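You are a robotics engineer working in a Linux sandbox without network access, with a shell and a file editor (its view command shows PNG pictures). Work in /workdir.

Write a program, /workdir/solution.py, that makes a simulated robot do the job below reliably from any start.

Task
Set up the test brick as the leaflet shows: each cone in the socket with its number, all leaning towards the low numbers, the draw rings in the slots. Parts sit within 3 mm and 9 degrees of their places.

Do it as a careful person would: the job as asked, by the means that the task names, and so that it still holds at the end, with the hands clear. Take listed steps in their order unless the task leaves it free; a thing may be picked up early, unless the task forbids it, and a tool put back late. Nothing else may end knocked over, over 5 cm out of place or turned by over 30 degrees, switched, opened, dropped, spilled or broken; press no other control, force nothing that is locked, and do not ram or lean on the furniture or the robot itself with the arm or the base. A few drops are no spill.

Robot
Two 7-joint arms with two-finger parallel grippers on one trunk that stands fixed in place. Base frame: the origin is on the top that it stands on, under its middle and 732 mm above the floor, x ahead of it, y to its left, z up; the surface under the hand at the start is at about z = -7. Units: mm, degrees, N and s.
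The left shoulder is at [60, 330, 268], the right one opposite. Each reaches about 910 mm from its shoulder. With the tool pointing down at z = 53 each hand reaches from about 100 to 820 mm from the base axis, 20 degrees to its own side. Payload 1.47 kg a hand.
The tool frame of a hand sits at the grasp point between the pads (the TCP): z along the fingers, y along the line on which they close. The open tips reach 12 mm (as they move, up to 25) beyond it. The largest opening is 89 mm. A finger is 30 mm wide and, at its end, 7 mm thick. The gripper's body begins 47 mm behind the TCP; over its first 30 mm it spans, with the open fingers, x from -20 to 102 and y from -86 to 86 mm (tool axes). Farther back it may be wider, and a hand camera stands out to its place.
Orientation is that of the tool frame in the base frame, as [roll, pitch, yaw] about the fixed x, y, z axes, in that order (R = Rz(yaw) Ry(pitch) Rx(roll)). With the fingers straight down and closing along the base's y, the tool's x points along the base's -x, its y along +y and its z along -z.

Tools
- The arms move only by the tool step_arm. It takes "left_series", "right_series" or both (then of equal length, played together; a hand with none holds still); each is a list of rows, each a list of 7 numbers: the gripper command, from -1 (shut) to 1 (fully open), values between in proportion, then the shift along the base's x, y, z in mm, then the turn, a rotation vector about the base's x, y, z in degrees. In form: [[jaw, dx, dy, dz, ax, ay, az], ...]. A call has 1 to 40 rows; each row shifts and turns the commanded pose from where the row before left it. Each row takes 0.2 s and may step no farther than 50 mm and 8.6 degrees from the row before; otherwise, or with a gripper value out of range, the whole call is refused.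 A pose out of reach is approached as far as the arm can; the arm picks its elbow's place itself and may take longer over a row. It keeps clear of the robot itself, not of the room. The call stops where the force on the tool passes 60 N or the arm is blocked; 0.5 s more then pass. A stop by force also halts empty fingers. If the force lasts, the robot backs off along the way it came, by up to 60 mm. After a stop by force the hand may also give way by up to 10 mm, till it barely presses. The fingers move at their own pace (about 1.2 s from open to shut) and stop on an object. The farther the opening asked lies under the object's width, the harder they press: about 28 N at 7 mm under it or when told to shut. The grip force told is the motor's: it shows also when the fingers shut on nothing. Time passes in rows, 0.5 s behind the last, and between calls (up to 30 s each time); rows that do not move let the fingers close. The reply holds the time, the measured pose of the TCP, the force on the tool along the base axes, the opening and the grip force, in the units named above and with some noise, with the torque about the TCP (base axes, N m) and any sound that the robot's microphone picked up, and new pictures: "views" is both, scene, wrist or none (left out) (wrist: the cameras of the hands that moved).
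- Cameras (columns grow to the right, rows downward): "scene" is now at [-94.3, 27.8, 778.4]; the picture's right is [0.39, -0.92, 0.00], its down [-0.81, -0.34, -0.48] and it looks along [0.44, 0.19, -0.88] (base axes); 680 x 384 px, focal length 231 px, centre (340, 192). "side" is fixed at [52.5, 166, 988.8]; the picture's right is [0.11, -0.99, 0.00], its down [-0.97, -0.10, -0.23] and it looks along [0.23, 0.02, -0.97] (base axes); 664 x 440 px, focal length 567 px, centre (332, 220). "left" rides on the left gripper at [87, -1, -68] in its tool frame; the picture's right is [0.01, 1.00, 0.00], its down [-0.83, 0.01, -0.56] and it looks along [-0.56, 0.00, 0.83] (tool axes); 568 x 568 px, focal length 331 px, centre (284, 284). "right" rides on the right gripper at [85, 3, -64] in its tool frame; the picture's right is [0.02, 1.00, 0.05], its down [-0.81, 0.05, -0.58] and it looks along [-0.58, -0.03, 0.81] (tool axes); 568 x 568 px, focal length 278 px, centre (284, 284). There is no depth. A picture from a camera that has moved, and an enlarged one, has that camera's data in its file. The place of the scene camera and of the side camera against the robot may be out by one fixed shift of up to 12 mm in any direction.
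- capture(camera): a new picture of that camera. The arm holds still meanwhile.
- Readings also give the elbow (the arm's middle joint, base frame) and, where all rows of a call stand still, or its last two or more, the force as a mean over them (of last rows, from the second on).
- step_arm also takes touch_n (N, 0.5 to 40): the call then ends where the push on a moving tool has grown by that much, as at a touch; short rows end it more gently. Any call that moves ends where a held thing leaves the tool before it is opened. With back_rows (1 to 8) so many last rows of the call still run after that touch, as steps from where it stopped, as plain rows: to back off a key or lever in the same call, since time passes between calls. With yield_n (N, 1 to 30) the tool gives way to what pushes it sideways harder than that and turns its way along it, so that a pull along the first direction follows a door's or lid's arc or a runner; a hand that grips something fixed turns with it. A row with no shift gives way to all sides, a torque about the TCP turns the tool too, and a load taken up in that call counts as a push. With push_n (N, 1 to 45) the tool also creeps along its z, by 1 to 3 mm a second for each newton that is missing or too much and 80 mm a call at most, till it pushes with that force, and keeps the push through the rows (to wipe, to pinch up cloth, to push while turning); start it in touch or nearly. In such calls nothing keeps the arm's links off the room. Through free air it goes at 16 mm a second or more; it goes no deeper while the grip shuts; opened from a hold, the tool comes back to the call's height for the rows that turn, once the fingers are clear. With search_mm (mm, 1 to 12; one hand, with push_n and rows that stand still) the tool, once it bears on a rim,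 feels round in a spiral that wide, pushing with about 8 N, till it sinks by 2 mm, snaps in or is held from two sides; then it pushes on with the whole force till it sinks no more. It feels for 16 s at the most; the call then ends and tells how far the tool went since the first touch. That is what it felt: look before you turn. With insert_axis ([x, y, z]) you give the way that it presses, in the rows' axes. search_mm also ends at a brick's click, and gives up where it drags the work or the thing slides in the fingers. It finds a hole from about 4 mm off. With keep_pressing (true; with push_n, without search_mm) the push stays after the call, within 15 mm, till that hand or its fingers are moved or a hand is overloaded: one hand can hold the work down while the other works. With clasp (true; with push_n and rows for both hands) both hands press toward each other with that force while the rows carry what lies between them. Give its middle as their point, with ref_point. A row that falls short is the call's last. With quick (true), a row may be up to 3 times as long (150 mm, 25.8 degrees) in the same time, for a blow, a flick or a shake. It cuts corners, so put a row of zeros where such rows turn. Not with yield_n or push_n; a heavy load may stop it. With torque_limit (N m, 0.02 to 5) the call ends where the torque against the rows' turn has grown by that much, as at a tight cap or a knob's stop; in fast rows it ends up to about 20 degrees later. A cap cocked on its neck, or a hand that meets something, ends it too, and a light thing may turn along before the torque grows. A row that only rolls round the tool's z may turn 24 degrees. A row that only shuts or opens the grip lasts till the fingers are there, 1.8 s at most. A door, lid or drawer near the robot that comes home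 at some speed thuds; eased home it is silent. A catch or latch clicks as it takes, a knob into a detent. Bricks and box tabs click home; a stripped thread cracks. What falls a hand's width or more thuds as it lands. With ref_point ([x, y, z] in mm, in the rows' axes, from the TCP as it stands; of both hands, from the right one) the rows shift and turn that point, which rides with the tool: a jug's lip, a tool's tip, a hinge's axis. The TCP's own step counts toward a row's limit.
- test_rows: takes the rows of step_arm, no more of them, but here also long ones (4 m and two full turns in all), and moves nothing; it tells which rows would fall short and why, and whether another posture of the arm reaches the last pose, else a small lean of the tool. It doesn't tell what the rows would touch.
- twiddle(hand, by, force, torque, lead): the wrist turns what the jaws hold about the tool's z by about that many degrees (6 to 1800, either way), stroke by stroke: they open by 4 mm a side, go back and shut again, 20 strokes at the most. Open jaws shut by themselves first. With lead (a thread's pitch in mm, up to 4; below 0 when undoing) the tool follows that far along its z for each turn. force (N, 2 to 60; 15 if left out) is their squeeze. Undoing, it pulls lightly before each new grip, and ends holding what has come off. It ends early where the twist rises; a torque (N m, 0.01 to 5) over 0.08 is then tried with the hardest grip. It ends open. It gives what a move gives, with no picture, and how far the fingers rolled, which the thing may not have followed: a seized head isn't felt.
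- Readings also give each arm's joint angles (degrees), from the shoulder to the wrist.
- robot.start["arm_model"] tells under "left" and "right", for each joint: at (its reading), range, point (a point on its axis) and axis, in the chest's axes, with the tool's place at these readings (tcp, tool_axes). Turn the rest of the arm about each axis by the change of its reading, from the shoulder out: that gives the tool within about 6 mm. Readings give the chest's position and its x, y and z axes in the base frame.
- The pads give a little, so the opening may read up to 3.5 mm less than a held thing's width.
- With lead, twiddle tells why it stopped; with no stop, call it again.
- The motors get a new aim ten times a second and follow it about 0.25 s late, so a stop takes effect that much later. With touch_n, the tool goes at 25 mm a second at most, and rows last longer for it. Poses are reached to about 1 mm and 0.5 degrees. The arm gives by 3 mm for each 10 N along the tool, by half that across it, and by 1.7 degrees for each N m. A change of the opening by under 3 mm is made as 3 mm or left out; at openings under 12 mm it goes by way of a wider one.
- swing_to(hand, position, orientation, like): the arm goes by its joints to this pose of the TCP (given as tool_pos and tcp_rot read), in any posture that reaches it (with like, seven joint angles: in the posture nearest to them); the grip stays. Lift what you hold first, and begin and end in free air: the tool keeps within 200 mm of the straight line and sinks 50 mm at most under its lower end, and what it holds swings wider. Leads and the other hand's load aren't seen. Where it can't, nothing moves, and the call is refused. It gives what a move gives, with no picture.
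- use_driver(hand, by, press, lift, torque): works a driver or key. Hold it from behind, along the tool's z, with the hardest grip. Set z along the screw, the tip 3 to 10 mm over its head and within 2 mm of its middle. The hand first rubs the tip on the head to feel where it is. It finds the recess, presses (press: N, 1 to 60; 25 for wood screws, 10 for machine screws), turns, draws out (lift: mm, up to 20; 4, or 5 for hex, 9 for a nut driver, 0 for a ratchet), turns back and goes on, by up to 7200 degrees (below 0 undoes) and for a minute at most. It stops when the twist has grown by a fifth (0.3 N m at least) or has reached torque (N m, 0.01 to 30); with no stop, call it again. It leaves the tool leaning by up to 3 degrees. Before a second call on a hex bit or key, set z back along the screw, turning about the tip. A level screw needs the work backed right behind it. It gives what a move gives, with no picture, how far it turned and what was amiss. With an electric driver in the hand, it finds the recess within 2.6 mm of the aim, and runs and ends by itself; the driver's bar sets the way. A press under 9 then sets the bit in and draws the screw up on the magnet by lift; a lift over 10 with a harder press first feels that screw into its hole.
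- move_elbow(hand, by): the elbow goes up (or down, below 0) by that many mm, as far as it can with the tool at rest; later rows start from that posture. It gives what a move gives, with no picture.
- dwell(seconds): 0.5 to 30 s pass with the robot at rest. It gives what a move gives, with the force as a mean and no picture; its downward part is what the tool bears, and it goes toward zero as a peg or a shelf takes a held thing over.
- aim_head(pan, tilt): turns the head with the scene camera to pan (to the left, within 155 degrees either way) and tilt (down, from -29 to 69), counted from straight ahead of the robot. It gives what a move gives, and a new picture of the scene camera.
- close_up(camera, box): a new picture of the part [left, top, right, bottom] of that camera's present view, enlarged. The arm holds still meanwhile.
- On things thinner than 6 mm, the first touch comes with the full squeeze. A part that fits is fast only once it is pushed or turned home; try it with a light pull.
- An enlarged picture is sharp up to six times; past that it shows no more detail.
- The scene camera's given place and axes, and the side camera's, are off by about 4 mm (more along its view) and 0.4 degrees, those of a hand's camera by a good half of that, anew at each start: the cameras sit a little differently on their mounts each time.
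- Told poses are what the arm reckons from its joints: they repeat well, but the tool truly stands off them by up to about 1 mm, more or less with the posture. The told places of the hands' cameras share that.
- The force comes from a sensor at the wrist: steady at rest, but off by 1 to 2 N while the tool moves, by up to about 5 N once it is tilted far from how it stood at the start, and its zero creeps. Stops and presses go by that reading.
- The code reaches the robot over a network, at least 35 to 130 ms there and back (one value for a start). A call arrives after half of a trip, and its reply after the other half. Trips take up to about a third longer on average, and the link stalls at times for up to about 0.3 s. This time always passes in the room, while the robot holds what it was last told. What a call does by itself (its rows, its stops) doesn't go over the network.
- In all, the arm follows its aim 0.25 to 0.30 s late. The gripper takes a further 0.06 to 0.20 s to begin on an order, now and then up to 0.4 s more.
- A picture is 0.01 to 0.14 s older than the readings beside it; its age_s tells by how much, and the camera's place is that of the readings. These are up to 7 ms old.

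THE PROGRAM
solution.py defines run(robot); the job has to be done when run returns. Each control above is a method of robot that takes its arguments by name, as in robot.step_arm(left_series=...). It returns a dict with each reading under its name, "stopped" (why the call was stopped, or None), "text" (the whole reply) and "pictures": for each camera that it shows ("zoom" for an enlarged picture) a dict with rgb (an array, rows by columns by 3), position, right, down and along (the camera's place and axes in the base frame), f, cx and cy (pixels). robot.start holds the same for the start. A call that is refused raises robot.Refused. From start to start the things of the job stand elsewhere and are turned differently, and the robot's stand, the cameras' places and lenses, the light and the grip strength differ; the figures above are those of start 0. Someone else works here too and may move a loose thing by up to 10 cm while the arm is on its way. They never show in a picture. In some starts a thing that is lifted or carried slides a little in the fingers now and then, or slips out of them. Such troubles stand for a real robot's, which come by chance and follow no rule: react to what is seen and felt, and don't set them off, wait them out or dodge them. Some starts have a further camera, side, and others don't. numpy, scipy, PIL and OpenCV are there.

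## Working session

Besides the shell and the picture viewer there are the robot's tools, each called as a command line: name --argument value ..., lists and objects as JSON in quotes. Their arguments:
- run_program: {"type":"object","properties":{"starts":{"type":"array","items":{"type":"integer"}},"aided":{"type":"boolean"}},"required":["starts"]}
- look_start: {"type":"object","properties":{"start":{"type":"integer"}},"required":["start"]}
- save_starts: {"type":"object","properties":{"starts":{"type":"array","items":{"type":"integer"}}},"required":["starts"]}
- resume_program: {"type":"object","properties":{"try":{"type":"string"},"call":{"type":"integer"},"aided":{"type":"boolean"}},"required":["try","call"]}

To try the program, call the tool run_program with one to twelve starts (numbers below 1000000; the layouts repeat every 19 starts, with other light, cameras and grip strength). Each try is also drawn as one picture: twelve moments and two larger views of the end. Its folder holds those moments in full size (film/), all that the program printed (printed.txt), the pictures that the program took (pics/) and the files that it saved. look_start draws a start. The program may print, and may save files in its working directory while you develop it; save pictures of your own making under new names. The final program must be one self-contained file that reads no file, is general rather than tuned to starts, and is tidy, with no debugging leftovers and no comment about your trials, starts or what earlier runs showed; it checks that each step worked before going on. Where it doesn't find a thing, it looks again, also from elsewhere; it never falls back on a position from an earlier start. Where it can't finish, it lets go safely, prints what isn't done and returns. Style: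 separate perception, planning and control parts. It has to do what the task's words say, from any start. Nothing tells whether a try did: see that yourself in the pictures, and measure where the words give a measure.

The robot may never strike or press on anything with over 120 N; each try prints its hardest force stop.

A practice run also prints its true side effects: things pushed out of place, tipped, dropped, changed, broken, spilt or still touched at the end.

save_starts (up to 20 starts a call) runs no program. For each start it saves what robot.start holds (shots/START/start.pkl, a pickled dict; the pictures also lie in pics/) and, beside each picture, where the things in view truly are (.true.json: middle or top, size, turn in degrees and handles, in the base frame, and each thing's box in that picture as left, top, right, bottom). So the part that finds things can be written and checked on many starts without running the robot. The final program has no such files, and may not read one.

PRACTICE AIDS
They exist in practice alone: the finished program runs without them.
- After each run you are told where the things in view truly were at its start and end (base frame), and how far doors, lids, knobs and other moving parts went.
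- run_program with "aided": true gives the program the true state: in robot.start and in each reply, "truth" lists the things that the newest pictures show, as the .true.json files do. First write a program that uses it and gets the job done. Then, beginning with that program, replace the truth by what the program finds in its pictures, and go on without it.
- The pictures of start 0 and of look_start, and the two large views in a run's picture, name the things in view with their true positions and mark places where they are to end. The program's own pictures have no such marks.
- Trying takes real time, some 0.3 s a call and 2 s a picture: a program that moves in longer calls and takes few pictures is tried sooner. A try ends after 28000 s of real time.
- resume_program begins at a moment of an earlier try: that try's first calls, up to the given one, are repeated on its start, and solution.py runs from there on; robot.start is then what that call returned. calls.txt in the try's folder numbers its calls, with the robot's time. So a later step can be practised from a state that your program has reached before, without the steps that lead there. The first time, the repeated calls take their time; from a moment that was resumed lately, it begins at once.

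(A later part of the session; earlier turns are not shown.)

View /workdir/runs/028_start1001/film.png

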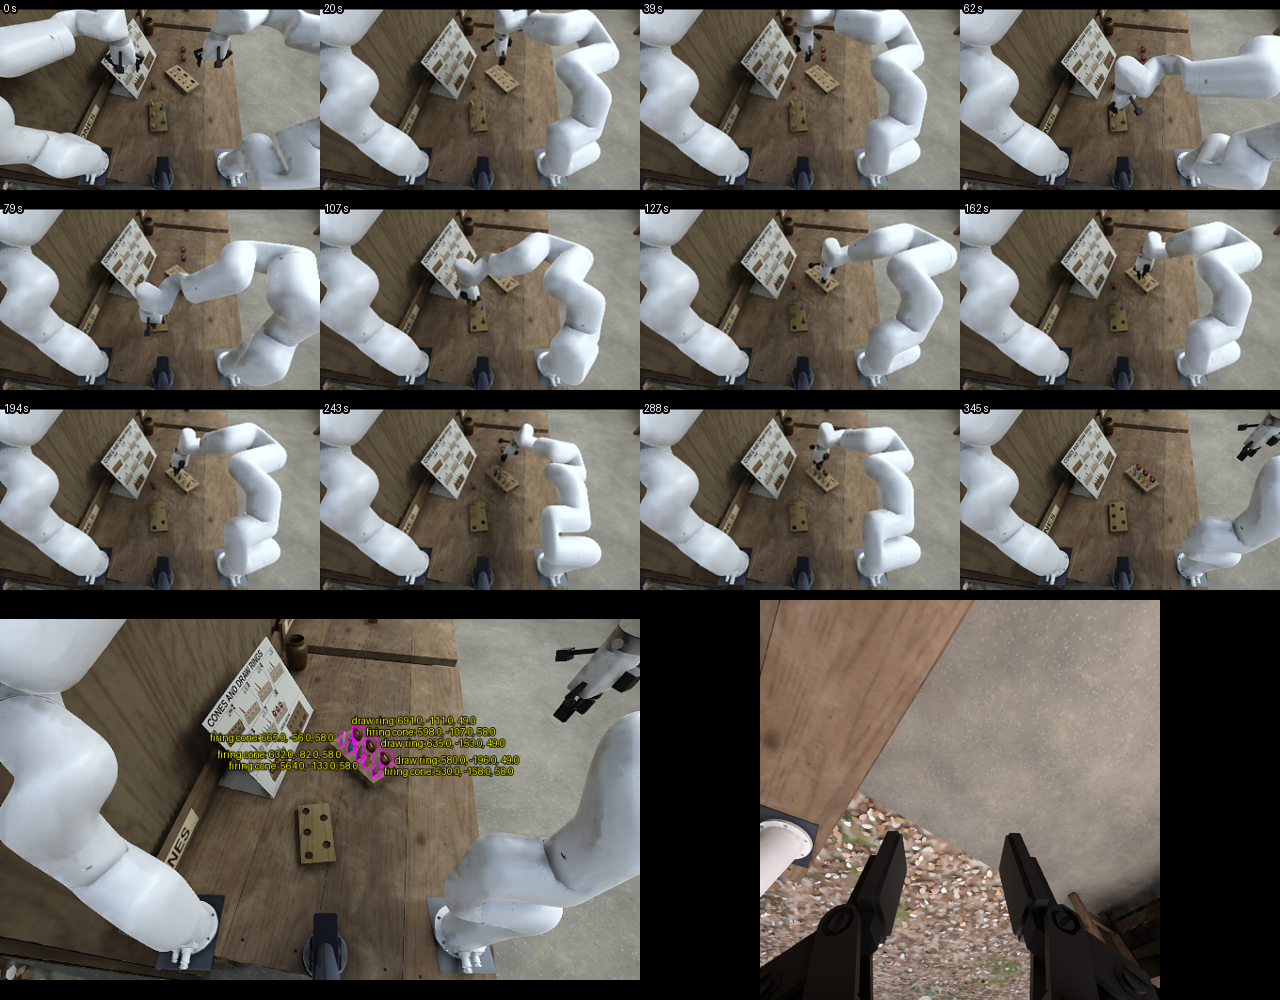

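```bash
cd /workdir && cp solution.py fallback_028.py && ls runs/028_start1001 && cat src/a_geometry.py src/b_models.py
```

```text
calls.txt
film
film.png
pics
printed.txt
solution.py
"""Sets five firing cones and three draw rings into a test brick.

Units are mm, degrees and N; poses are 4 x 4 matrices in the base frame.
The parts of this file: geometry, models, perception, planning, control, the job.
"""
import collections
import contextlib
import itertools

import cv2
import numpy as np
from scipy.optimize import linear_sum_assignment
from scipy.spatial import ConvexHull
from scipy.spatial.transform import Rotation

# ======================================================================================
# Geometry
# ======================================================================================

X, Y, Z = np.eye(3)


def unit(v):
    v = np.asarray(v, float)
    return v / np.maximum(np.linalg.norm(v, axis=-1, keepdims=True), 1e-12)


def length(v):
    return float(np.linalg.norm(v))


def make_pose(axes, origin=(0, 0, 0)):
    pose = np.eye(4)
    pose[:3, :3] = axes
    pose[:3, 3] = origin
    return pose


def shift(v):
    return make_pose(np.eye(3), v)


def turn(rotvec):
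    return make_pose(cv2.Rodrigues(np.radians(np.asarray(rotvec, float)))[0])


def scaling(factor):
    return np.diag([factor, factor, factor, 1.0])


def size_of(pose):
    return length(pose[:3, 0])


def squared(pose):
    """The pose with unit axes at exact right angles."""
    axes = Rotation.from_matrix(pose[:3, :3] / size_of(pose)).as_matrix()
    return make_pose(axes, pose[:3, 3])


def upright(origin, yaw):
    return shift(origin) @ turn(Z * yaw)


def apply(pose, points):
    return np.asarray(points, float) @ pose[:3, :3].T + pose[:3, 3]


def inverse(pose):
    return np.linalg.inv(pose)


def heading(v):
    return float(np.degrees(np.arctan2(v[1], v[0])))


def wrap(angle):
    return (angle + 180.0) % 360.0 - 180.0


def angle_between(a, b):
    return float(np.degrees(np.arccos(np.clip(unit(a) @ unit(b), -1, 1))))


def difference(a, b):
    """The shift and the rotation vector, in base axes, that lead from pose a to pose b."""
    spin = Rotation.from_matrix(b[:3, :3] @ a[:3, :3].T).as_rotvec(degrees=True)
    return b[:3, 3] - a[:3, 3], spin


def gap(a, b):
    """Distance and angle between two poses."""
    return tuple(length(d) for d in difference(a, b))


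def is_near(a, b, distance, angle):
    return bool(np.all(np.less(gap(squared(a), squared(b)), (distance, angle))))


def between(a, b, share):
    return nudged(a, np.concatenate(difference(a, b)) * share)


def nudged(pose, x, frame=None):
    """The pose shifted by x[:3] and turned by x[3:6] in a frame (base axes at its origin)."""
    frame = shift(pose[:3, 3]) if frame is None else frame
    return frame @ shift(x[:3]) @ turn(x[3:6]) @ inverse(frame) @ pose


def circle(radius, count, first=0.0):
    angles = np.radians(first + np.arange(count) * 360.0 / count)
    return radius * np.stack([np.cos(angles), np.sin(angles), 0 * angles], 1)


def rectangle(width, depth):
    return np.array([[-1, -1, 0], [1, -1, 0], [1, 1, 0], [-1, 1, 0]]) * [width / 2, depth / 2, 0]


class Solid:
    """A convex body: its corners, its faces (normal . p <= offset) and its edges."""

    def __init__(self, corners):
        self.corners = np.asarray(corners, float)
        hull = ConvexHull(self.corners)
        planes, face_of = np.unique(np.round(hull.equations, 6) + 0.0, axis=0, return_inverse=True)
        self.normals, self.offsets = planes[:, :3], -planes[:, 3]
        self.edges = []
        for i, (simplex, neighbours) in enumerate(zip(hull.simplices, hull.neighbors)):
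            for k, j in enumerate(neighbours):
                first, second = self.normals[face_of[i]], self.normals[face_of[j]]
                if i < j and first @ second < 0.99999:
                    self.edges.append((*self.corners[np.delete(simplex, k)], first, second))
        between = [np.linspace(a, b, min(int(length(b - a) / 8) + 2, 8))[1:-1]
                   for a, b, _, _ in self.edges]
        self.skeleton = np.vstack([self.corners, *between])

    @staticmethod
    def box(x, y, z):
        return Solid(list(itertools.product(x, y, z)))

    @staticmethod
    def pillar(radius, bottom, top):
        return Solid(np.vstack([circle(radius, 12) + bottom, circle(radius, 12) + top]))

    def distance(self, points):
        """A lower bound of each point's distance; negative inside."""
        return (points @ self.normals.T - self.offsets).max(-1)

    def entry(self, eye, points, grow):
        """Where each ray from the eye enters the body (1 is at the point); inf if it misses."""
        room = self.offsets + grow - self.normals @ eye
        rate = (points - eye) @ self.normals.T
        rate[np.abs(rate) < 1e-9] = 1e-9
        crossing = room / rate
        enter = np.where(rate < 0, crossing, 0.0).max(1).clip(0)
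        leave = np.where(rate > 0, crossing, np.inf).min(1)
        return np.where(enter < leave, enter, np.inf)


class Shape:
    """A body of convex solids, with points along all lines that may show in a picture.

    `rims` are further closed lines, as (corners, normal of the face they lie on); they run
    anticlockwise about that normal and bound a hole or a dark print.
    """

    def __init__(self, solids, rims=(), spacing=1.0):
        self.solids, self.rims = solids, rims
        self.corners = np.vstack([s.corners for s in solids])
        self.middle = (self.corners.min(0) + self.corners.max(0)) / 2
        lines = [(a, b, m, n, unit(m + n)) for s in solids for a, b, m, n in s.edges]
        edge_count = len(lines)
        for corners, normal in rims:
            for a, b in zip(corners, np.roll(corners, -1, 0)):
                lines.append((a, b, normal, normal, unit(np.cross(normal, b - a))))
        rows, on_rim = [], []
        for index, (a, b, m, n, out) in enumerate(lines):
            count = max(1, round(length(b - a) / spacing))
            for t in (np.arange(count) + 0.5) / count:
                rows.append((a + t * (b - a), unit(b - a), m, n, out))
                on_rim.append(index >= edge_count)
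        self.points, self.along, self.face_a, self.face_b, self.out = np.array(rows).swapaxes(0, 1)
        self.on_rim = np.array(on_rim)
        self.sharp = self.on_rim | ((self.face_a * self.face_b).sum(1) < 0.6)

    def placed(self, pose):
        return [(solid, pose) for solid in self.solids]

    def lines_seen(self, eye):
        """Indices of the points that show from the eye, and which of them are on the outline."""
        sight = eye - self.points
        a, b = (sight * self.face_a).sum(1) > 0, (sight * self.face_b).sum(1) > 0
        index = np.flatnonzero((a != b) | (a & self.sharp))
        points = self.points[index]
        first = np.min([s.entry(eye, points, -0.05) for s in self.solids], 0)
        joined = np.sum([s.distance(points) < 0.05 for s in self.solids], 0) > 1
        shows = self.on_rim[index] | ((first > 1) & ~joined)
        return index[shows], ((a != b)[index] & np.isinf(first))[shows]


# ======================================================================================
# Models. The kit's sizes are nominal; one common scale factor is measured at each start.
# ======================================================================================

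BRICK_SIZE = (228.0, 113.6, 31.7)
SOCKETS = [np.array([41.8 * k - 1.9, 25.7, 0.0]) for k in range(-2, 3)]
SLOTS = [np.array([69.6 * k, -32.9, 0.0]) for k in range(-1, 2)]
SOCKET_DEPTH, SLOT_DEPTH = 10.0, 10.0
CHAMFER = ((1.42, 0.0), (0.42, 1.55))  # The play and the depth at its upper and lower edge.

HOLDER_SIZE = (189.0, 95.5, 18.0)
HOLES = [np.array([x, y, 0.0]) for x, y in
         ((-72, 26), (0, 26), (72, 26), (-44, -26), (44, -26))]
HOLE_RADIUS, HOLE_DEPTH = 11.75, 10.0
HOLDER_FLAT = np.array([0, -20, 0.0])

CONE_HEIGHT, CONE_FOOT, CONE_LEAN = 74.2, 11.8, 8.8
CONE_RADIUS, CONE_TIP_RADIUS = 10.38, 3.2
CONE_TAPER = 1.5 * (CONE_RADIUS - CONE_TIP_RADIUS) / (CONE_HEIGHT - CONE_FOOT)

RING_RADIUS, RING_BORE, RING_WIDTH, RING_AXLE = 21.9, 15.9, 15.1, 33.2
RING_FOOT = (29.9, 16.0, 18.0)

# How a part's tone differs from the bench's: pink, yellow, green, blue, white; brick red.
CONE_TINTS = {8: (0.3, 0.27, -0.07), 9: (0.2, 0.0, 0.6), 10: (0.1, -0.43, 0.0),
              11: (0.0, -0.33, -0.62), 12: (0.55, -0.08, -0.13)}
RING_TINT = (-0.3, 0.43, 0.3)


def brick_shape():
    """Origin in the middle of the top; the numbers rise along x."""
    x, y, z = BRICK_SIZE
    body = Solid.box((-x / 2, x / 2), (-y / 2, y / 2), (-z, 0))
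    rims = []
    for play, depth in CHAMFER:
        rims += [circle(CONE_RADIUS + 2 * play, 3) + p - depth * Z for p in SOCKETS]
        rims += [rectangle(*np.add(RING_FOOT[:2], 2 * play)) + p - depth * Z for p in SLOTS]
    return Shape([body], [(rim, Z) for rim in rims], 2.0)


def holder_shape():
    """Origin in the middle of the top."""
    x, y, z = HOLDER_SIZE
    body = Solid.box((-x / 2, x / 2), (-y / 2, y / 2), (-z, 0))
    return Shape([body], [(circle(HOLE_RADIUS, 24) + p, Z) for p in HOLES], 3.0)


def cone_section(height):
    rise = np.clip((height - CONE_FOOT) / (CONE_HEIGHT - CONE_FOOT), 0, 1)
    radius = CONE_RADIUS + rise * (CONE_TIP_RADIUS - CONE_RADIUS)
    return circle(radius, 3) + [-CONE_LEAN * rise, 0, height]


def cone_shape():
    """Origin in the middle of the sole; the cone leans towards -x."""
    sole, waist, tip = (cone_section(h) for h in (0, CONE_FOOT, CONE_HEIGHT))
    return Shape([Solid(np.vstack([sole, waist])), Solid(np.vstack([waist, tip]))], spacing=0.8)


def ring_shape(bevel=1.6):
    """Origin in the middle of the sole; the ring's axis lies along y."""
    def hoop(radius, y):
        return circle(radius, 36)[:, [0, 2, 1]] + [0, y, RING_AXLE]

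    half = RING_WIDTH / 2
    disc = Solid(np.vstack([hoop(RING_RADIUS - bevel, -half), hoop(RING_RADIUS, bevel - half),
                            hoop(RING_RADIUS, half - bevel), hoop(RING_RADIUS - bevel, half)]))
    x, y, z = RING_FOOT
    foot = Solid.box((-x / 2, x / 2), (-y / 2, y / 2), (0, z))
    bores = [(hoop(RING_BORE, -half), -Y), (hoop(RING_BORE, half)[::-1], Y)]
    return Shape([disc, foot], bores, 1.2)


def resting(shape, down):
    """The shape lying on z = 0, on that face of its hull which points most nearly `down`."""
    hull = Solid(shape.corners)
    face = np.argmax(hull.normals @ down)
    normal = hull.normals[face]
    return shift(Z * hull.offsets[face]) @ turn(unit(np.cross(normal, -Z)) * angle_between(normal, -Z))


BRICK, HOLDER, CONE, RING = brick_shape(), holder_shape(), cone_shape(), ring_shape()
RESTS = {CONE: [resting(CONE, d) for d in (-Z, [-1, 0, -0.07], [5, 8.66, 1.3], [5, -8.66, 1.3])],
         RING: [resting(RING, d) for d in (-Z, Y, [1, 0, -0.22])]}
SYMMETRY = {CONE: (0,), RING: (0, 180)}
# Frames on the blocks' edges, away from the holes, with x pointing outwards.
BRINKS = {block: [turn(Z * side) @ shift([block.corners.max(0)[side % 180 // 90], along, 0])
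                  for side, along in places]
          for block, places in (
              (HOLDER, ((0, -20), (90, -36), (90, 36), (180, 20), (270, -78), (270, 0), (270, 78))),
              (BRICK, ((0, -5), (180, 5), (270, -100), (270, -35), (270, 35), (270, 100))))}
CONE_BED = 32.0  # A lying cone that rests with so much of its length does not tip.
BOUNDS = {CONE: CONE.solids,
          RING: [Solid([(x, y, z + RING_AXLE) for x, z, _ in circle(RING_RADIUS + 0.5, 12)
                        for y in (-RING_WIDTH / 2, RING_WIDTH / 2)]), RING.solids[1]]}

HANDS = ("left", "right")
FULL_OPENING, SHUT, RELEASE, STRAIGHT_ELBOW = 88.8, 2.5, 10.0, 30.0
PAD_WIDTH, PAD_THICKNESS, PAD_LENGTH = 32.0, 7.0, 41.0
FINGER = [
    Solid.box((-PAD_WIDTH / 2, PAD_WIDTH / 2), (0, PAD_THICKNESS), (-PAD_LENGTH, 0)),
    Solid.box((-9, 9), (PAD_THICKNESS, 14.5), (-45, -8)),
    Solid([(x, y, z) for x in (-14, 14) for y, z in
           ((1, -41), (16, -41), (52, -66), (48, -84), (4, -84))]),
]
PALM = [
    Solid([(x, y, z) for y in (-53, 53) for x, z in
           ((-21, -47), (31, -47), (-38, -130), (38, -130), (-38, -165), (38, -165))]),
    Solid.box((-59, -30), (-17, 17), (-124, -80)),
    Solid([(x, y, z) for y in (-18, 18) for x, z in
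           ((76, -78), (98, -60), (113, -86), (92, -104), (36, -130), (36, -114))]),
]


def tip_reach(opening):
    """How far the fingertips stand beyond the TCP; they swing on 55 mm links."""
    return float(np.sqrt(55.0 ** 2 - (opening / 2 - 9.0) ** 2) - 30.0)


def finger_poses(opening):
    return [turn(Z * side) @ shift([0, opening / 2, tip_reach(opening)]) for side in (0, 180)]


def gripper_solids(tool, opening):
    fingers = [(solid, tool @ pose) for pose in finger_poses(opening) for solid in FINGER]
    return fingers + [(solid, tool) for solid in PALM]


def open_fingers_shape():
    """The ends of the fully open fingers, as a hand camera sees them."""
    tip, inner = 12.0, FULL_OPENING / 2

    def plate(half, sides, short, radius):
        outline = [(half - radius + x, tip - short - radius + z)
                   for x, z in circle(radius, 16)[:5, :2]] + [(half, tip - 34)]
        return Solid([(sign * x, y, z) for x, z in outline for sign in (1, -1) for y in sides])

    layers = ((14.25, (0, 2), 1.5, 2.1), (16, (2, 7), 0, 4.25), (8.5, (7, 13.5), 6.6, 8.1))
    shape = Shape([plate(half, sign * (inner + np.array(sides)), short, radius)
                   for sign in (1, -1) for half, sides, short, radius in layers])
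    shape.sharp[:] = False
    return shape


OPEN_FINGERS = open_fingers_shape()
KNUCKLES = Solid.box((-17, 17), (-90, 90), (-60, -17))

# The leaflet is folded like a tent; its printed sheet leans back towards +y.
SHEET = np.array([[-205, -94, 4], [205, -94, 4], [205, 55, 263], [-205, 55, 263]], float)
LEAFLET = Shape([Solid(np.vstack([SHEET, SHEET + [0, 1.6, -1.2]]))], spacing=8.0)
LEAFLET_STAND = Solid(np.vstack([SHEET, rectangle(410, 194) + 3 * Y]))
LEAFLET_BERTH = 20.0
BALL = Solid(unit([p for p in itertools.product((-1, 0, 1), repeat=3) if any(p)]))
TOP = Solid.box((-2000, 2000), (-2000, 2000), (-500, 0))
LEDGE = 20.0  # The wall is at least this far behind anything that stands on the bench.
WALL = Solid.box((-2000, 2000), (0, 900), (-500, 2000))
COLUMN = Solid.pillar(64, [0, 0, -20], [0, 0, 320])
MAST = [Solid.pillar(48, [0, 0, -20], [0, 0, 85]), Solid.pillar(21, [0, 0, 120], [-165, 0, 700]),
        Solid([(x, side * y, z) for x, y in ((-110, 26), (70, 26), (71, 25))
               for side in (1, -1) for z in (90, 121)])]


def camera_pose(picture):
    axes = np.stack([picture[k] for k in ("right", "down", "along")], 1)
    return squared(make_pose(axes, picture["position"]))


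class Arm:
    """One arm: its kinematics, its camera, and its state at the latest reading."""

    def __init__(self, name, start):
        self.name = name
        told = start["arm_model"][name]
        chest = make_pose(np.array(start["chest axes"]).T, start["chest position"])
        self.home = np.array(told["at"])
        self.low, self.high = np.array(told["range"]).T
        self.points = apply(chest, told["point"])
        self.axes = unit(np.array(told["axis"]) @ chest[:3, :3].T)
        self.home_tool = squared(chest @ make_pose(np.array(told["tool_axes"]).T, told["tcp"]))
        self.shoulder = self.points[0]
        self.cross = np.cross(np.eye(3), self.axes[:, None])
        self.read(start)
        self.camera = inverse(self.tool) @ camera_pose(start["pictures"][name])
        self.correction = None
        self.part = self.hold = self.hold_opening = None
        self.tried = []

    def read(self, reply):
        axes = Rotation.from_euler("xyz", reply[self.name + "_tcp_rot"], degrees=True).as_matrix()
        self.tool = make_pose(axes, reply[self.name + "_tool_pos"])
        self.joints = np.array(reply[self.name + "_joint angles"], float)
        self.opening = min(reply[self.name + "_opening"], FULL_OPENING)
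        self.force = np.array(reply[self.name + "_ft_force"], float)

    def forward(self, joints):
        """The tool's pose, and a point on each joint's axis with its direction."""
        angles = np.radians(joints - self.home)[:, None, None]
        moves = np.tile(np.eye(4), (7, 1, 1))
        moves[:, :3, :3] += (np.sin(angles) * self.cross
                             + (1 - np.cos(angles)) * self.cross @ self.cross)
        moves[:, :3, 3] = self.points - np.einsum("nij,nj->ni", moves[:, :3, :3], self.points)
        for k in range(1, 7):
            moves[k] = moves[k - 1] @ moves[k]
        points = np.einsum("nij,nj->ni", moves[:, :3, :3], self.points) + moves[:, :3, 3]
        return moves[6] @ self.home_tool, points, np.einsum("nij,nj->ni", moves[:, :3, :3], self.axes)

    def stance(self, pose):
        """A tool pose as bearing, reach, height, two tilts and a twist, seen from the shoulder."""
        offset = pose[:3, 3] - self.shoulder
        local = turn(-Z * heading(offset)) @ pose
        tilt = unit(np.cross(-Z, local[:3, 2])) * angle_between(-Z, local[:3, 2])
        twist = heading((turn(-tilt) @ local)[:3, 0])
        return np.array([heading(offset), length(offset[:2]), pose[2, 3], *tilt[:2], twist])

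    def present_stance(self):
        """The stance of the tool now, with the twist wound the way that the last joint is."""
        stance, wound = self.stance(self.tool), -self.joints[6] * self.axes[0, 2]
        stance[5] = wound + wrap(stance[5] - wound)
        return stance

    def pose(self, stance):
        bearing, reach, height, roll, pitch, twist = stance
        return (upright(self.shoulder * [1, 1, 0], bearing) @ shift([reach, 0, height])
                @ turn([roll, pitch, 0]) @ turn(Z * twist) @ turn(X * 180))

    def track(self, joints, goal, swivel=1.0):
        """The joint angles after the least motion that brings the tool to the goal, or None.

        A small `swivel` keeps the elbow from swinging sideways unless it has to.
        """
        for _ in range(16):
            tool, points, axes = self.forward(joints)
            spin = cv2.Rodrigues(goal[:3, :3] @ tool[:3, :3].T)[0][:, 0]
            miss = np.concatenate([(goal[:3, 3] - tool[:3, 3]) / 300, spin])
            if length(miss) < 0.004:
                return joints
            slopes = np.vstack([np.cross(axes, tool[:3, 3] - points).T / 300, axes.T])
            ease = np.array([1, 1, swivel, 1, 1, 1, 1])
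            for _ in range(3):
                damped = (slopes * ease) @ slopes.T + 3e-4 * np.eye(6)
                step = np.degrees(ease * (slopes.T @ np.linalg.solve(damped, miss)))
                blocked = (joints >= self.high) & (step > 0) | (joints <= self.low) & (step < 0)
                if not blocked.any():
                    break
                ease = ease * ~blocked
            joints = np.clip(joints + step / max(1, np.abs(step).max() / 25), self.low, self.high)
        return None

    def posture(self, goal):
        """Joint angles that bring the tool to the goal with the elbow as high as may be, or None."""
        bearing, *_, twist = self.stance(goal) * self.axes[0, 2]
        upright_elbow = self.track(np.array([bearing, 0, 0, 100, 0, 80, -twist]), goal, 0.0)
        if upright_elbow is not None or length(apply(goal, -250 * Z) - self.shoulder) > 740:
            return upright_elbow
        return self.track(np.array([bearing + 20, -30, -20, 150, -10, 60, -0.9 * twist]), goal)

    def spheres(self, joints):
        """Centres and radii of spheres that cover the arm, from the shoulder to the wrist."""
        tool, points, axes = self.forward(joints)
        shoulder, upper, elbow, wrist = points[1:5]
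        crook = wrist + axes[4] * ((elbow - wrist) @ axes[4])
        chain = [shoulder, elbow, crook, wrist, apply(tool, [0, 0, -265]), apply(tool, [0, 0, -165])]
        links = list(zip(chain, chain[1:], (6, 2, 8, 2, 3), (54, 52, 48, 44, 41)))
        out = axes * np.sign(self.shoulder[1])
        links += [(shoulder, shoulder - 75 * out[1], 1, 56),
                  (shoulder - 75 * out[1], (shoulder + upper) / 2 - 30 * out[1], 2, 54),
                  (elbow, elbow + 80 * out[3], 1, 54),
                  (elbow + 80 * out[3], 0.6 * crook + 0.4 * wrist + 70 * out[3], 3, 50),
                  (0.4 * crook + 0.6 * wrist, wrist + 70 * out[5], 2, 42)]
        rows = np.array([(*(a + (b - a) * (k + 1) / count), radius)
                         for a, b, count, radius in links for k in range(count)])
        return rows[:, :3], rows[:, 3]

    def load(self):
        """The solids of the part in the hand, in tool axes."""
        return [] if self.part is None else self.part.solids(self.hold)

    def column(self):
        return COLUMN, shift(self.shoulder * [1, 1, 0])

    def solids(self):
        """The arm as it stands, without the hand."""
        balls = zip(*self.spheres(self.joints))
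        return [self.column()] + [(BALL, shift(c) @ scaling(1.1 * r)) for c, r in balls]
```

```bash
cd /workdir && cat src/e_world.py src/g_control.py
```

```text
# ======================================================================================
# What is known about the bench
# ======================================================================================

class Part:
    """A cone or a ring. Its `pose`, good to `doubt` mm, is None unless it is known to rest."""

    def __init__(self, name, shape, seats, tint):
        self.name, self.shape, self.seats, self.tint = name, shape, seats, np.float32(tint)
        self.pose = self.carrier = self.last_seen = None
        self.doubt = 0.0

    def middle(self):
        return apply(self.pose, self.shape.middle)

    def solids(self, pose):
        return [(solid, pose) for solid in BOUNDS[self.shape]]


class World:
    def __init__(self, leaflet, bench, arms):
        self.bench, self.arms = bench, arms
        self.depth_of_arms = max((apply(inverse(bench), centres)[:, 1] + radii).max()
                                 for centres, radii in (arm.spheres(arm.joints) for arm in arms))
        self.place_leaflet(leaflet, LEAFLET_BERTH)
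        self.cramped = False  # Whether the hands may come as close to things as is safe at all.
        self.table, self.scale = TABLE_GUESS, 1.0
        self.blocks = {}
        self.cones = [Part(f"cone {number}", CONE, [socket - SOCKET_DEPTH * Z], tint)
                      for socket, (number, tint) in zip(SOCKETS, CONE_TINTS.items())]
        self.rings = [Part(f"ring {k + 1}", RING, SLOTS - SLOT_DEPTH * Z, RING_TINT)
                      for k in range(len(SLOTS))]
        self.parts = self.cones + self.rings

    def place_leaflet(self, pose, doubt):
        """Notes where the leaflet stands; the wall is behind it, and behind the arms at the start."""
        depth = apply(inverse(self.bench) @ pose, LEAFLET_STAND.corners)[:, 1].max() + LEDGE
        self.leaflet, self.leaflet_doubt = pose, doubt
        self.wall = self.bench @ shift(Y * max(depth, self.depth_of_arms))

    def area(self):
        """A frame in the middle of the bench's top, in front of the leaflet."""
        return self.bench @ shift([0, -250, self.table - self.bench[2, 3]])

    def spots(self):
        """Places where there is work to do."""
        spots = [part.middle() for part in self.parts if part.pose is not None]
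        for pose in self.blocks.values():
            spots += list(apply(pose, [-80 * X, 80 * X]))
        return spots + [self.area()[:3, 3]]

    def gauge(self, brick):
        """Takes the bench's height and the kit's size from the brick's measured pose."""
        scale = size_of(brick)
        table = brick[2, 3] - scale * BRICK_SIZE[2]
        rise, growth = shift(Z * (table - self.table)), scaling(scale / self.scale)
        for part in self.parts:
            if part.pose is not None:
                part.pose = rise @ part.pose @ growth
        holder = self.blocks[HOLDER] @ growth
        holder[2, 3] = table + scale * HOLDER_SIZE[2]
        self.table, self.scale, self.blocks = table, scale, {BRICK: brick, HOLDER: holder}

    def beyond(self, shape, point):
        """How far a point lies outside a block's outline, seen from above."""
        return (np.abs(apply(inverse(self.blocks[shape]), point)) - shape.corners.max(0))[:2].max()

    def block_under(self, part, pose):
        centre = apply(pose, part.shape.corners.mean(0))
        return next((shape for shape in self.blocks if self.beyond(shape, centre) < 0), None)

    def place(self, part, pose, doubt=0.0):
        """Notes where a part rests, and in which block; the pose is None if it is unknown."""
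        part.pose, part.carrier, part.doubt = pose, None, doubt
        if pose is not None:
            part.carrier, part.last_seen = self.block_under(part, pose), part.middle()

    def is_taken(self, part, pose, doubt=0.0):
        """Whether another part is known to be at about this pose, and nearer than this part."""
        here = apply(pose, part.shape.middle)
        own = np.inf if part.pose is None else length(part.middle() - here)
        return any(length(other.middle() - here) < min(own, 20 + max(doubt, other.doubt))
                   for other in self.parts if other is not part and other.pose is not None)

    def move_block(self, shape, pose):
        """Notes a block's new pose; what stands in it goes along."""
        motion = pose @ inverse(self.blocks.get(shape, pose))
        self.blocks[shape] = pose
        for part in self.parts:
            if part.carrier is shape:
                self.place(part, motion @ part.pose, part.doubt)

    def free_poses(self, part, block, seats, yaws):
        poses = [self.blocks[block] @ upright(seat, yaw) for seat in seats for yaw in yaws]
        return [pose for pose in poses if not self.is_taken(part, pose)]

    def goals(self, part):
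        """The poses in which a part sits right; a ring may take any free slot, either way round."""
        return self.free_poses(part, BRICK, part.seats, SYMMETRY[part.shape])

    def stages(self, part):
        """Poses in or on the holder in which a part can be left standing, to be taken afresh."""
        seats = HOLES - HOLE_DEPTH * Z if part.shape is CONE else [HOLDER_FLAT]
        return self.free_poses(part, HOLDER, seats, range(0, 360, 30))

    def perches(self, part, pose):
        """Poses on the blocks for a part that lies; a cone's tip juts out, to be gripped."""
        rests = [rest @ turn(Z * yaw) for rest in RESTS[part.shape][1:] for yaw in SYMMETRY[part.shape]]
        rest = min(rests, key=lambda rest: angle_between(rest[2, :3], pose[2, :3]))
        if part.shape is RING:
            rest = shift(apply(rest, RING.middle) * [-1, -1, 0]) @ rest
            return [stage @ rest for stage in self.stages(part)]
        rest = upright(-CONE_BED * X, -heading(rest[:3, 2])) @ rest
        return [self.blocks[block] @ brink @ rest for block in BRINKS for brink in BRINKS[block]]

    def is_set(self, part):
        """Whether a part sits in its place, well within what the task allows."""
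        return part.pose is not None and any(
            length(apply(goal, part.shape.middle) - part.middle()) < 2.3
            and gap(squared(goal), squared(part.pose))[1] < 7.5 for goal in self.goals(part))

    def rests(self, shape, point):
        """The ways in which a part may lie near a point: on the bench, on a block or in its holes."""
        ways = [(self.table, rest) for rest in RESTS[shape]]
        for block, pose in self.blocks.items():
            if self.beyond(block, point) < 35:
                ways += [(pose[2, 3], rest) for rest in RESTS[shape]]
                ways.append((pose[2, 3] - SOCKET_DEPTH * self.scale, np.eye(4)))
        return [shift(Z * level) @ scaling(self.scale) @ rest for level, rest in ways]

    def bears(self, part, pose):
        """Whether a part at this pose neither floats nor is sunk in a block beyond its foot."""
        block, corners = self.block_under(part, pose), part.shape.corners
        ground = self.table if block is None else self.blocks[block][2, 3]
        body = apply(pose, corners[corners[:, 2] > SOCKET_DEPTH])
        return apply(pose, corners)[:, 2].min() < ground + 4 and all(
            shape.solids[0].distance(apply(inverse(place), body)).min() > -5
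            for shape, place in self.blocks.items())

    def solids(self, *without):
        """The loose things, as (solid, pose) pairs."""
        pairs = [(LEAFLET_STAND, self.leaflet)]
        for shape, pose in self.blocks.items():
            if shape not in without:
                pairs += shape.placed(pose)
        for part in self.parts:
            if part.pose is not None and part not in without:
                pairs += part.solids(part.pose)
        return pairs

    def screens(self, *without):
        """What may hide a thing from a camera: the loose things and those in the hands."""
        return self.solids(*without) + [(solid, arm.tool @ pose) for arm in self.arms
                                        if arm.part not in without for solid, pose in arm.load()]


# ======================================================================================
# Control
# ======================================================================================

class Setback(Exception):
    """A step did not work out."""


class Slip(Exception):
    """A part fell out of the fingers."""


class Body:
    """Moves the arms and takes pictures; keeps the arms' state up to date."""

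    def __init__(self, robot):
        self.robot = robot
        self.arms = [Arm(name, robot.start) for name in HANDS]
        self.jaw = {arm: 1.0 for arm in self.arms}
        self.pictures = dict(robot.start["pictures"])

    def other(self, arm):
        return self.arms[arm is self.arms[0]]

    def call(self, control, **arguments):
        try:
            reply = getattr(self.robot, control)(**arguments)
        except self.robot.Refused as refusal:
            raise Setback(f"{control} was refused: {refusal}") from None
        for arm in self.arms:
            if arm.name + "_tool_pos" in reply:
                arm.read(reply)
        self.pictures.update(reply.get("pictures") or {})
        for arm in self.arms:
            if arm.part is not None and arm.opening < SHUT:
                part, arm.part = arm.part, None
                part.last_seen = apply(arm.tool @ arm.hold, part.shape.middle) * [1, 1, 0]
                raise Slip(f"{part.name} slipped out of the fingers")
        return reply

    def rows(self, arm, path, step, spin):
        rows = []
        for start, end in zip([arm.tool, *path], path):
            distance, angle = gap(start, end)
            count = int(max(distance / step, angle / spin)) + 1
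            change = np.concatenate(difference(start, end)) / count
            rows += [[self.jaw[arm], *change.tolist()]] * count
        return rows

    def reaches(self, arm, path):
        """Whether the robot itself expects to follow this path."""
        stride = len(path) // 38 + 1
        rows = self.rows(arm, path[::-stride][::-1], 1000, 180)
        reply = self.call("test_rows", **{arm.name + "_series": rows})
        return not any("fall short" in key for key in reply)

    def follow(self, arm, path, step=48.0, **options):
        """Moves the tool through the poses. Returns why it was stopped, or None."""
        rows = self.rows(arm, path, step, 8.4)
        for first in range(0, len(rows), 40):
            series = {arm.name + "_series": rows[first:first + 40]}
            stopped = self.call("step_arm", **series, **options)["stopped"]
            if stopped:
                return stopped
        return None

    def move(self, arm, path, **options):
        stopped = self.follow(arm, path, **options)
        if stopped:
            raise Setback(stopped)

    def settle(self, arm, tool, within=0.3):
        """Brings the measured pose on to the wanted one."""
        for _ in range(4):
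            distance, angle = gap(arm.tool, tool)
            if distance < within and angle < 1.5 * within:
                return
            self.move(arm, [tool], step=15)

    def swing(self, arm, postures):
        """Takes the arm through these joint angles, all of which leave the tool where it is."""
        position = arm.tool[:3, 3].tolist()
        angles = Rotation.from_matrix(arm.tool[:3, :3]).as_euler("xyz", degrees=True).tolist()
        for joints in postures:
            reply = self.call("swing_to", hand=arm.name, position=position, orientation=angles,
                              like=joints.tolist())
            if reply["stopped"]:
                raise Setback(reply["stopped"])

    def grip(self, arm, opening):
        self.jaw[arm] = float(np.clip(2 * opening / FULL_OPENING - 1, -1, 1))
        self.follow(arm, [arm.tool])

    def cover(self, camera):
        """The robot's own solids, which may hide things from that camera."""
        solids = [(solid, np.eye(4)) for solid in MAST]
        for arm in self.arms:
            hand = gripper_solids(arm.tool, arm.opening)
            solids += hand[:-1] + [arm.column()] if arm.name == camera else hand + arm.solids()
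        return solids

    def view(self, camera, picture):
        """A picture just taken, with the camera's place corrected as far as that is known."""
        offset = np.zeros(3)
        for arm in self.arms:
            if arm.name == camera and arm.correction is not None:
                offset = arm.tool[:3, :3] @ arm.correction
        return View(picture, offset, self.cover(camera))

    def look(self, camera):
        return self.view(camera, self.call("capture", camera=camera)["pictures"][camera])

    def zoom(self, camera, points, margin):
        """An enlarged view of the points, with a margin in mm."""
        lens = View(self.pictures[camera])
        for arm in self.arms:
            if arm.name == camera:
                lens.pose = arm.tool @ arm.camera
        pixels = np.clip(lens.project(points), 0, lens.size)
        extent = np.ptp(pixels, axis=0) + 2 * margin / lens.mm_per_pixel(np.mean(points, 0))
        half = lens.size / 2 * np.clip((extent / lens.size).max(), 1 / 6, 1)
        middle = np.clip((pixels.min(0) + pixels.max(0)) / 2, half, lens.size - half)
        box = np.round([*middle - half, *middle + half]).astype(int).tolist()
        return self.view(camera, self.call("close_up", camera=camera, box=box)["pictures"]["zoom"])


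class Pilot:
    """Takes the hands from place to place, one at a time, along planned routes."""

    def __init__(self, body, world):
        self.body, self.world = body, world
        self.arms = sorted(body.arms, key=lambda arm: length(arm.shoulder - world.area()[:3, 3]))
        self.parked = set()

    def planner(self, arm):
        return Planner(self.world, arm, self.body.other(arm))

    def prospect(self, arm, *without):
        """A planner for the time when the other arm has made room."""
        other = self.body.other(arm)
        return Planner(self.world, arm, other, without, alone=other not in self.parked)

    def above(self, arm, tool):
        return self.planner(arm).raised(present_hand(arm), tool)

    def straighten(self, arm):
        """Brings up an elbow that has sagged, if the hand is above the kit."""
        if gap(arm.tool, self.above(arm, arm.tool))[0] < 15:
            with contextlib.suppress(Setback):
                self.body.swing(arm, self.planner(arm).straightening(present_hand(arm)))

    def drive(self, arm, goals, tries=64, spare=12.0):
        """Takes the hand to the first of the goals with a clear way; tells whether there was one."""
        self.straighten(arm)
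        planner, hand = self.planner(arm), present_hand(arm)
        for goal in goals:
            for route in itertools.islice(planner.routes(hand, goal, tries, spare), 3):
                if self.body.reaches(arm, route.path):
                    self.body.move(arm, route.path)
                    self.body.settle(arm, goal, within=4)
                    return True
        return False

    def make_room(self, arm, spots):
        places = self.planner(arm).parking_places(present_hand(arm), spots)
        with contextlib.suppress(Setback):
            self.drive(arm, places, tries=5)

    def park(self, arm):
        if arm not in self.parked:
            self.make_room(arm, self.world.spots())
            self.parked.add(arm)

    def employ(self, arm):
        self.park(self.body.other(arm))
        self.parked.discard(arm)

    def travel(self, arm, goal):
        """Takes the hand to a goal; a wide swing halts above it, to let the elbow come up."""
        self.employ(arm)
        wide = abs(arm.stance(goal)[0] - arm.stance(arm.tool)[0]) > 50
        for halt in [self.above(arm, goal), goal] if wide else [goal]:
            if not self.drive(arm, [halt]):
                self.make_room(self.body.other(arm), [end[:3, 3] * [1, 1, 0] for end in (arm.tool, goal)])
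                if not self.drive(arm, [halt], spare=0.0):
                    raise Setback(f"the {arm.name} arm has no clear way")
        self.straighten(arm)

    def rise(self, arm):
        """Lifts the hand straight up, clear of the kit."""
        above = self.above(arm, arm.tool)
        if gap(arm.tool, above)[0] > 3:
            self.body.move(arm, [above], step=25)

    def visit(self, target, distance, unlike=()):
        """Brings a hand camera to where it sees the target; returns that camera's name."""
        for arm in self.arms:
            hand = present_hand(arm)
            if next(self.prospect(arm).viewpoints(hand, target, distance, unlike), None) is None:
                continue
            self.employ(arm)
            places = self.planner(arm).viewpoints(hand, target, distance, unlike)
            with contextlib.suppress(Setback):
                if self.drive(arm, itertools.islice(places, 12), tries=16):
                    return arm.name
        raise Setback("no hand can get a view of the place")
```

```bash
cd /workdir && cat src/c_vision.py
```

```text
# ======================================================================================
# Perception: pictures, and fitting models to them
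# ======================================================================================

OPPONENT = np.array([[1 / 3, 1 / 3, 1 / 3], [1, -1, 0], [0.5, 0.5, -1]], np.float32)
Scan = collections.namedtuple("Scan", "index outline pixels normals step probe offsets peaks darkens")


def blur(image, sigma):
    return cv2.GaussianBlur(image, (0, 0), sigma)


def sample(image, pixels):
    """Values at sub-pixel places, given as an array of rows by columns by 2."""
    pixels = np.clip(pixels - 0.5, -1e4, 1e4).astype(np.float32)
    return cv2.remap(image, pixels, None, cv2.INTER_LINEAR, borderMode=cv2.BORDER_REPLICATE)


def tone(rgb):
    """Log brightness, red against green and yellow against blue; shade leaves the last two."""
    return np.log(np.asarray(rgb, np.float32) + 6) @ OPPONENT.T


class View:
    """A picture with its camera. `cover` lists the (solid, pose) pairs that may hide things."""

    def __init__(self, picture, offset=(0, 0, 0), cover=()):
        self.rgb = np.asarray(picture["rgb"], np.float32)
        self.pose = shift(offset) @ camera_pose(picture)
        self.eye = self.pose[:3, 3]
        self.f = picture["f"]
        self.centre = np.array([picture["cx"], picture["cy"]])
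        self.size = np.array(self.rgb.shape[1::-1])
        self.cover = self.in_frame(cover)
        self.free = np.pad(1 - self.silhouette(self.cover)[1:-1, 1:-1], 1).astype(np.float32)
        self.contrast = blur(self.rgb @ OPPONENT.T, 0.8)
        slopes = np.linalg.norm(self.contrast[::3, 2::3] - self.contrast[::3, :-2:3], axis=2) / 2
        self.grain = max(0.25, float(np.percentile(slopes, 40)))
        self.tones = tone(blur(self.rgb, 1.0))

    def pixels(self, local):
        """Pixels of points in the camera's own axes."""
        return self.centre + self.f * local[..., :2] / np.maximum(local[..., 2:], 1.0)

    def project(self, points):
        return self.pixels(apply(inverse(self.pose), points))

    def rays(self, pixels):
        flat = (np.asarray(pixels, float) - self.centre) / self.f
        return np.concatenate([flat, np.ones_like(flat[..., :1])], -1) @ self.pose[:3, :3].T

    def on_plane(self, pixels, point, normal=Z):
        rays = self.rays(pixels)
        return self.eye + rays * (((point - self.eye) @ normal) / (rays @ normal))[..., None]

    def contains(self, pixels, border=2):
        return np.all((pixels > border) & (pixels < self.size - border), -1)

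    def in_frame(self, solids):
        """Those of the (solid, pose) pairs that reach into the picture."""
        corners = self.rays(self.size * [[0, 0], [1, 0], [1, 1], [0, 1]])
        inward = np.vstack([np.cross(corners, np.roll(corners, -1, 0)), self.pose[:3, 2]])
        return [(solid, pose) for solid, pose in solids
                if ((apply(pose, solid.corners) - self.eye) @ inward.T).max(0).min() > 0]

    def hidden(self, points, others=()):
        out = np.zeros(len(points), bool)
        for solid, pose in [*self.cover, *others]:
            back = inverse(pose)
            out |= solid.entry(apply(back, self.eye), apply(back, points), 1 / size_of(pose)) < 1
        return out

    def shows(self, point):
        return self.contains(self.project(point), 20) and not self.hidden(point[None])[0]

    def mm_per_pixel(self, point):
        return max(apply(inverse(self.pose), point)[2], 1.0) / self.f

    def fill(self, clouds, shrink=1):
        """A mask of the hulls of some sets of points, in a picture that many times smaller."""
        mask = np.zeros(tuple(self.size[::-1] // shrink), np.uint8)
        for points in clouds:
            corners = np.clip(self.project(points) / shrink - 0.5, -2e4, 2e4)
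            cv2.fillConvexPoly(mask, cv2.convexHull((corners * 16).astype(np.int32)), 1, shift=4)
        return mask

    def silhouette(self, solids, shrink=1):
        return self.fill([apply(pose, solid.corners) for solid, pose in solids], shrink)

    def tone_at(self, points):
        return np.median(sample(self.tones, self.project(points)[None])[0], 0)

    def background(self, width):
        """The tones of the picture with all things removed that are well under `width` pixels."""
        size = np.maximum(self.size * min(1.0, 21 / width), 8).astype(int)
        small = cv2.resize(np.uint8(self.rgb), tuple(size), interpolation=cv2.INTER_AREA)
        return tone(cv2.resize(cv2.medianBlur(small, 21), tuple(self.size)))

    def likeness(self, colour):
        """For each pixel, from 0 to 1, how much it looks like a surface of this tone."""
        off = self.tones - colour
        spread = 0.05 + 0.2 * length(np.median(off[::8, ::8, 1:], (0, 1)))
        too_dark = np.clip(-off[..., 0] - 0.45, 0, None) / 0.25
        return np.exp(-0.5 * ((off[..., 1:] ** 2).sum(-1) / spread ** 2 + too_dark ** 2))


class Sighting:
    """A shape in a view, among `others` that may hide it.

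    With a likeness map it is a coloured part, without one a light block with dark holes.
    """

    def __init__(self, view, shape, likeness=None, others=()):
        self.view, self.shape, self.likeness = view, shape, likeness
        self.others = view.in_frame(others)

    def scan(self, pose, reach):
        """Reads the picture across the shape's lines, to `reach` mm on either side of them."""
        view, shape = self.view, self.shape
        index, outline = shape.lines_seen(apply(inverse(pose), view.eye))
        world = apply(pose, shape.points[index])
        pixels = view.project(world)
        keep = view.contains(pixels, 3) & ~view.hidden(world, self.others)
        if not keep.any():
            return None
        index, outline, pixels = index[keep], outline[keep], pixels[keep]
        step = view.mm_per_pixel(np.median(world[keep], 0))
        along, out = (view.project(apply(pose, shape.points[index] + 0.1 * d[index])) - pixels
                      for d in (shape.along, shape.out))
        along = unit(along)
        normals = along[:, ::-1] * [1, -1]
        normals *= np.where((normals * out).sum(1) < 0, -1, 1)[:, None]
        span = int(np.clip(np.ceil(reach / step), 2, 60))
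        probe = pixels[:, None] + np.arange(-span - 3, span + 4)[:, None] * normals[:, None]
        profile = np.mean([sample(view.contrast, probe + k * along[:, None])
                           for k in (-1.5, 0, 1.5)], 0)
        slope = (profile[:, 2:] - profile[:, :-2]) / 2
        strength = np.linalg.norm(slope, axis=2)
        a, b, c = strength[:, 1:-3], strength[:, 2:-2], strength[:, 3:-1]
        fine = np.clip(0.5 * (a - c) / np.minimum(a - 2 * b + c, -1e-6), -0.5, 0.5)
        return Scan(index, outline, pixels, normals, step, probe, np.arange(-span, span + 1) + fine,
                    b * ((b >= a) & (b >= c)), slope[:, 2:-2, 0] < 0)

    def find_edges(self, pose, reach):
        """Picks for each point of the shape's lines the likeliest edge near it."""
        scan = self.scan(pose, reach)
        if scan is None:
            self.points, self.found, self.normals = np.zeros((1, 3)), np.zeros(2), np.zeros((1, 2))
            self.weights, self.step = np.zeros(1), 1.0
            return
        span = scan.offsets.shape[1] // 2
        if self.likeness is None:
            fits = np.where(scan.darkens, 1.0, 0.4 * ~self.shape.on_rim[scan.index, None])
        else:
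            like = sample(self.likeness, scan.probe)
            fits = np.where(scan.outline[:, None], np.clip(like[:, :-6] - like[:, 6:], 0.12, 1),
                            0.5 * (reach < 1.5))
        score = np.sqrt(scan.peaks) * fits * np.exp(-0.5 * (scan.offsets / span) ** 2)
        pick = np.arange(len(score)), score.argmax(1)
        self.points, self.normals, self.step = self.shape.points[scan.index], scan.normals, scan.step
        self.found = scan.pixels + scan.offsets[pick][:, None] * scan.normals
        self.weights = np.clip((scan.peaks[pick] - 0.7) / 2.5, 0, 1) * np.clip(fits[pick] * 4, 0, 1)

    def misses(self, pose):
        """How far, in pixels, the lines at this pose lie from the edges found."""
        return ((self.view.project(apply(pose, self.points)) - self.found) * self.normals).sum(1)

    def support(self, pose, rims_only=False):
        """The share of the shape's lines that lies on clear edges; the outline counts most."""
        scan = self.scan(pose, 1.5)
        if scan is None:
            return 0.0
        clear = (np.clip(scan.peaks / self.view.grain - 2, 0, 1)
                 * np.clip(4 * scan.peaks / (scan.peaks.max(1, keepdims=True) + 1e-6), 0, 1))
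        hits = (clear * np.exp(-(scan.offsets / max(1.6, 0.5 / scan.step)) ** 2)).max(1)
        on_rim = self.shape.on_rim[scan.index]
        weights = on_rim if rims_only else np.where(scan.outline, 1.0, 0.3 + 0.2 * on_rim)
        return float(hits @ weights / max(weights.sum(), 30))


def fit_edges(sightings, poses_of, spread, reaches, start=0.0):
    """Finds the numbers x for which poses_of(x) lays each sighting's shape on its edges.

    `spread` tells how far each number may plausibly be from zero; `reaches` are the
    narrowing search widths in mm.
    """
    spread = np.asarray(spread, float)
    free = np.flatnonzero(spread > 0)
    x = np.zeros(len(spread)) + start
    prior = np.diag(spread[free] ** -2.0)

    def misses(values):
        return np.concatenate([s.misses(p) for s, p in zip(sightings, poses_of(values))])

    for reach in reaches:
        for sighting, pose in zip(sightings, poses_of(x)):
            sighting.find_edges(pose, reach)
        weights = np.concatenate([s.weights for s in sightings])
        width = np.concatenate([np.full(len(s.weights), max(0.7, 0.3 * reach / s.step))
                                for s in sightings])
        now = misses(x)
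        steps = np.eye(len(x))[free] * 1e-4
        slopes = np.stack([(misses(x + step) - now) / 1e-4 for step in steps], 1)
        for _ in range(5):
            now = misses(x)
            trust = weights / (1 + (now / width) ** 2) ** 2 / (3 * width) ** 2
            normal = slopes.T @ (slopes * trust[:, None]) + prior
            x[free] -= np.linalg.solve(normal, slopes.T @ (trust * now) + prior @ x[free])
    return x
```

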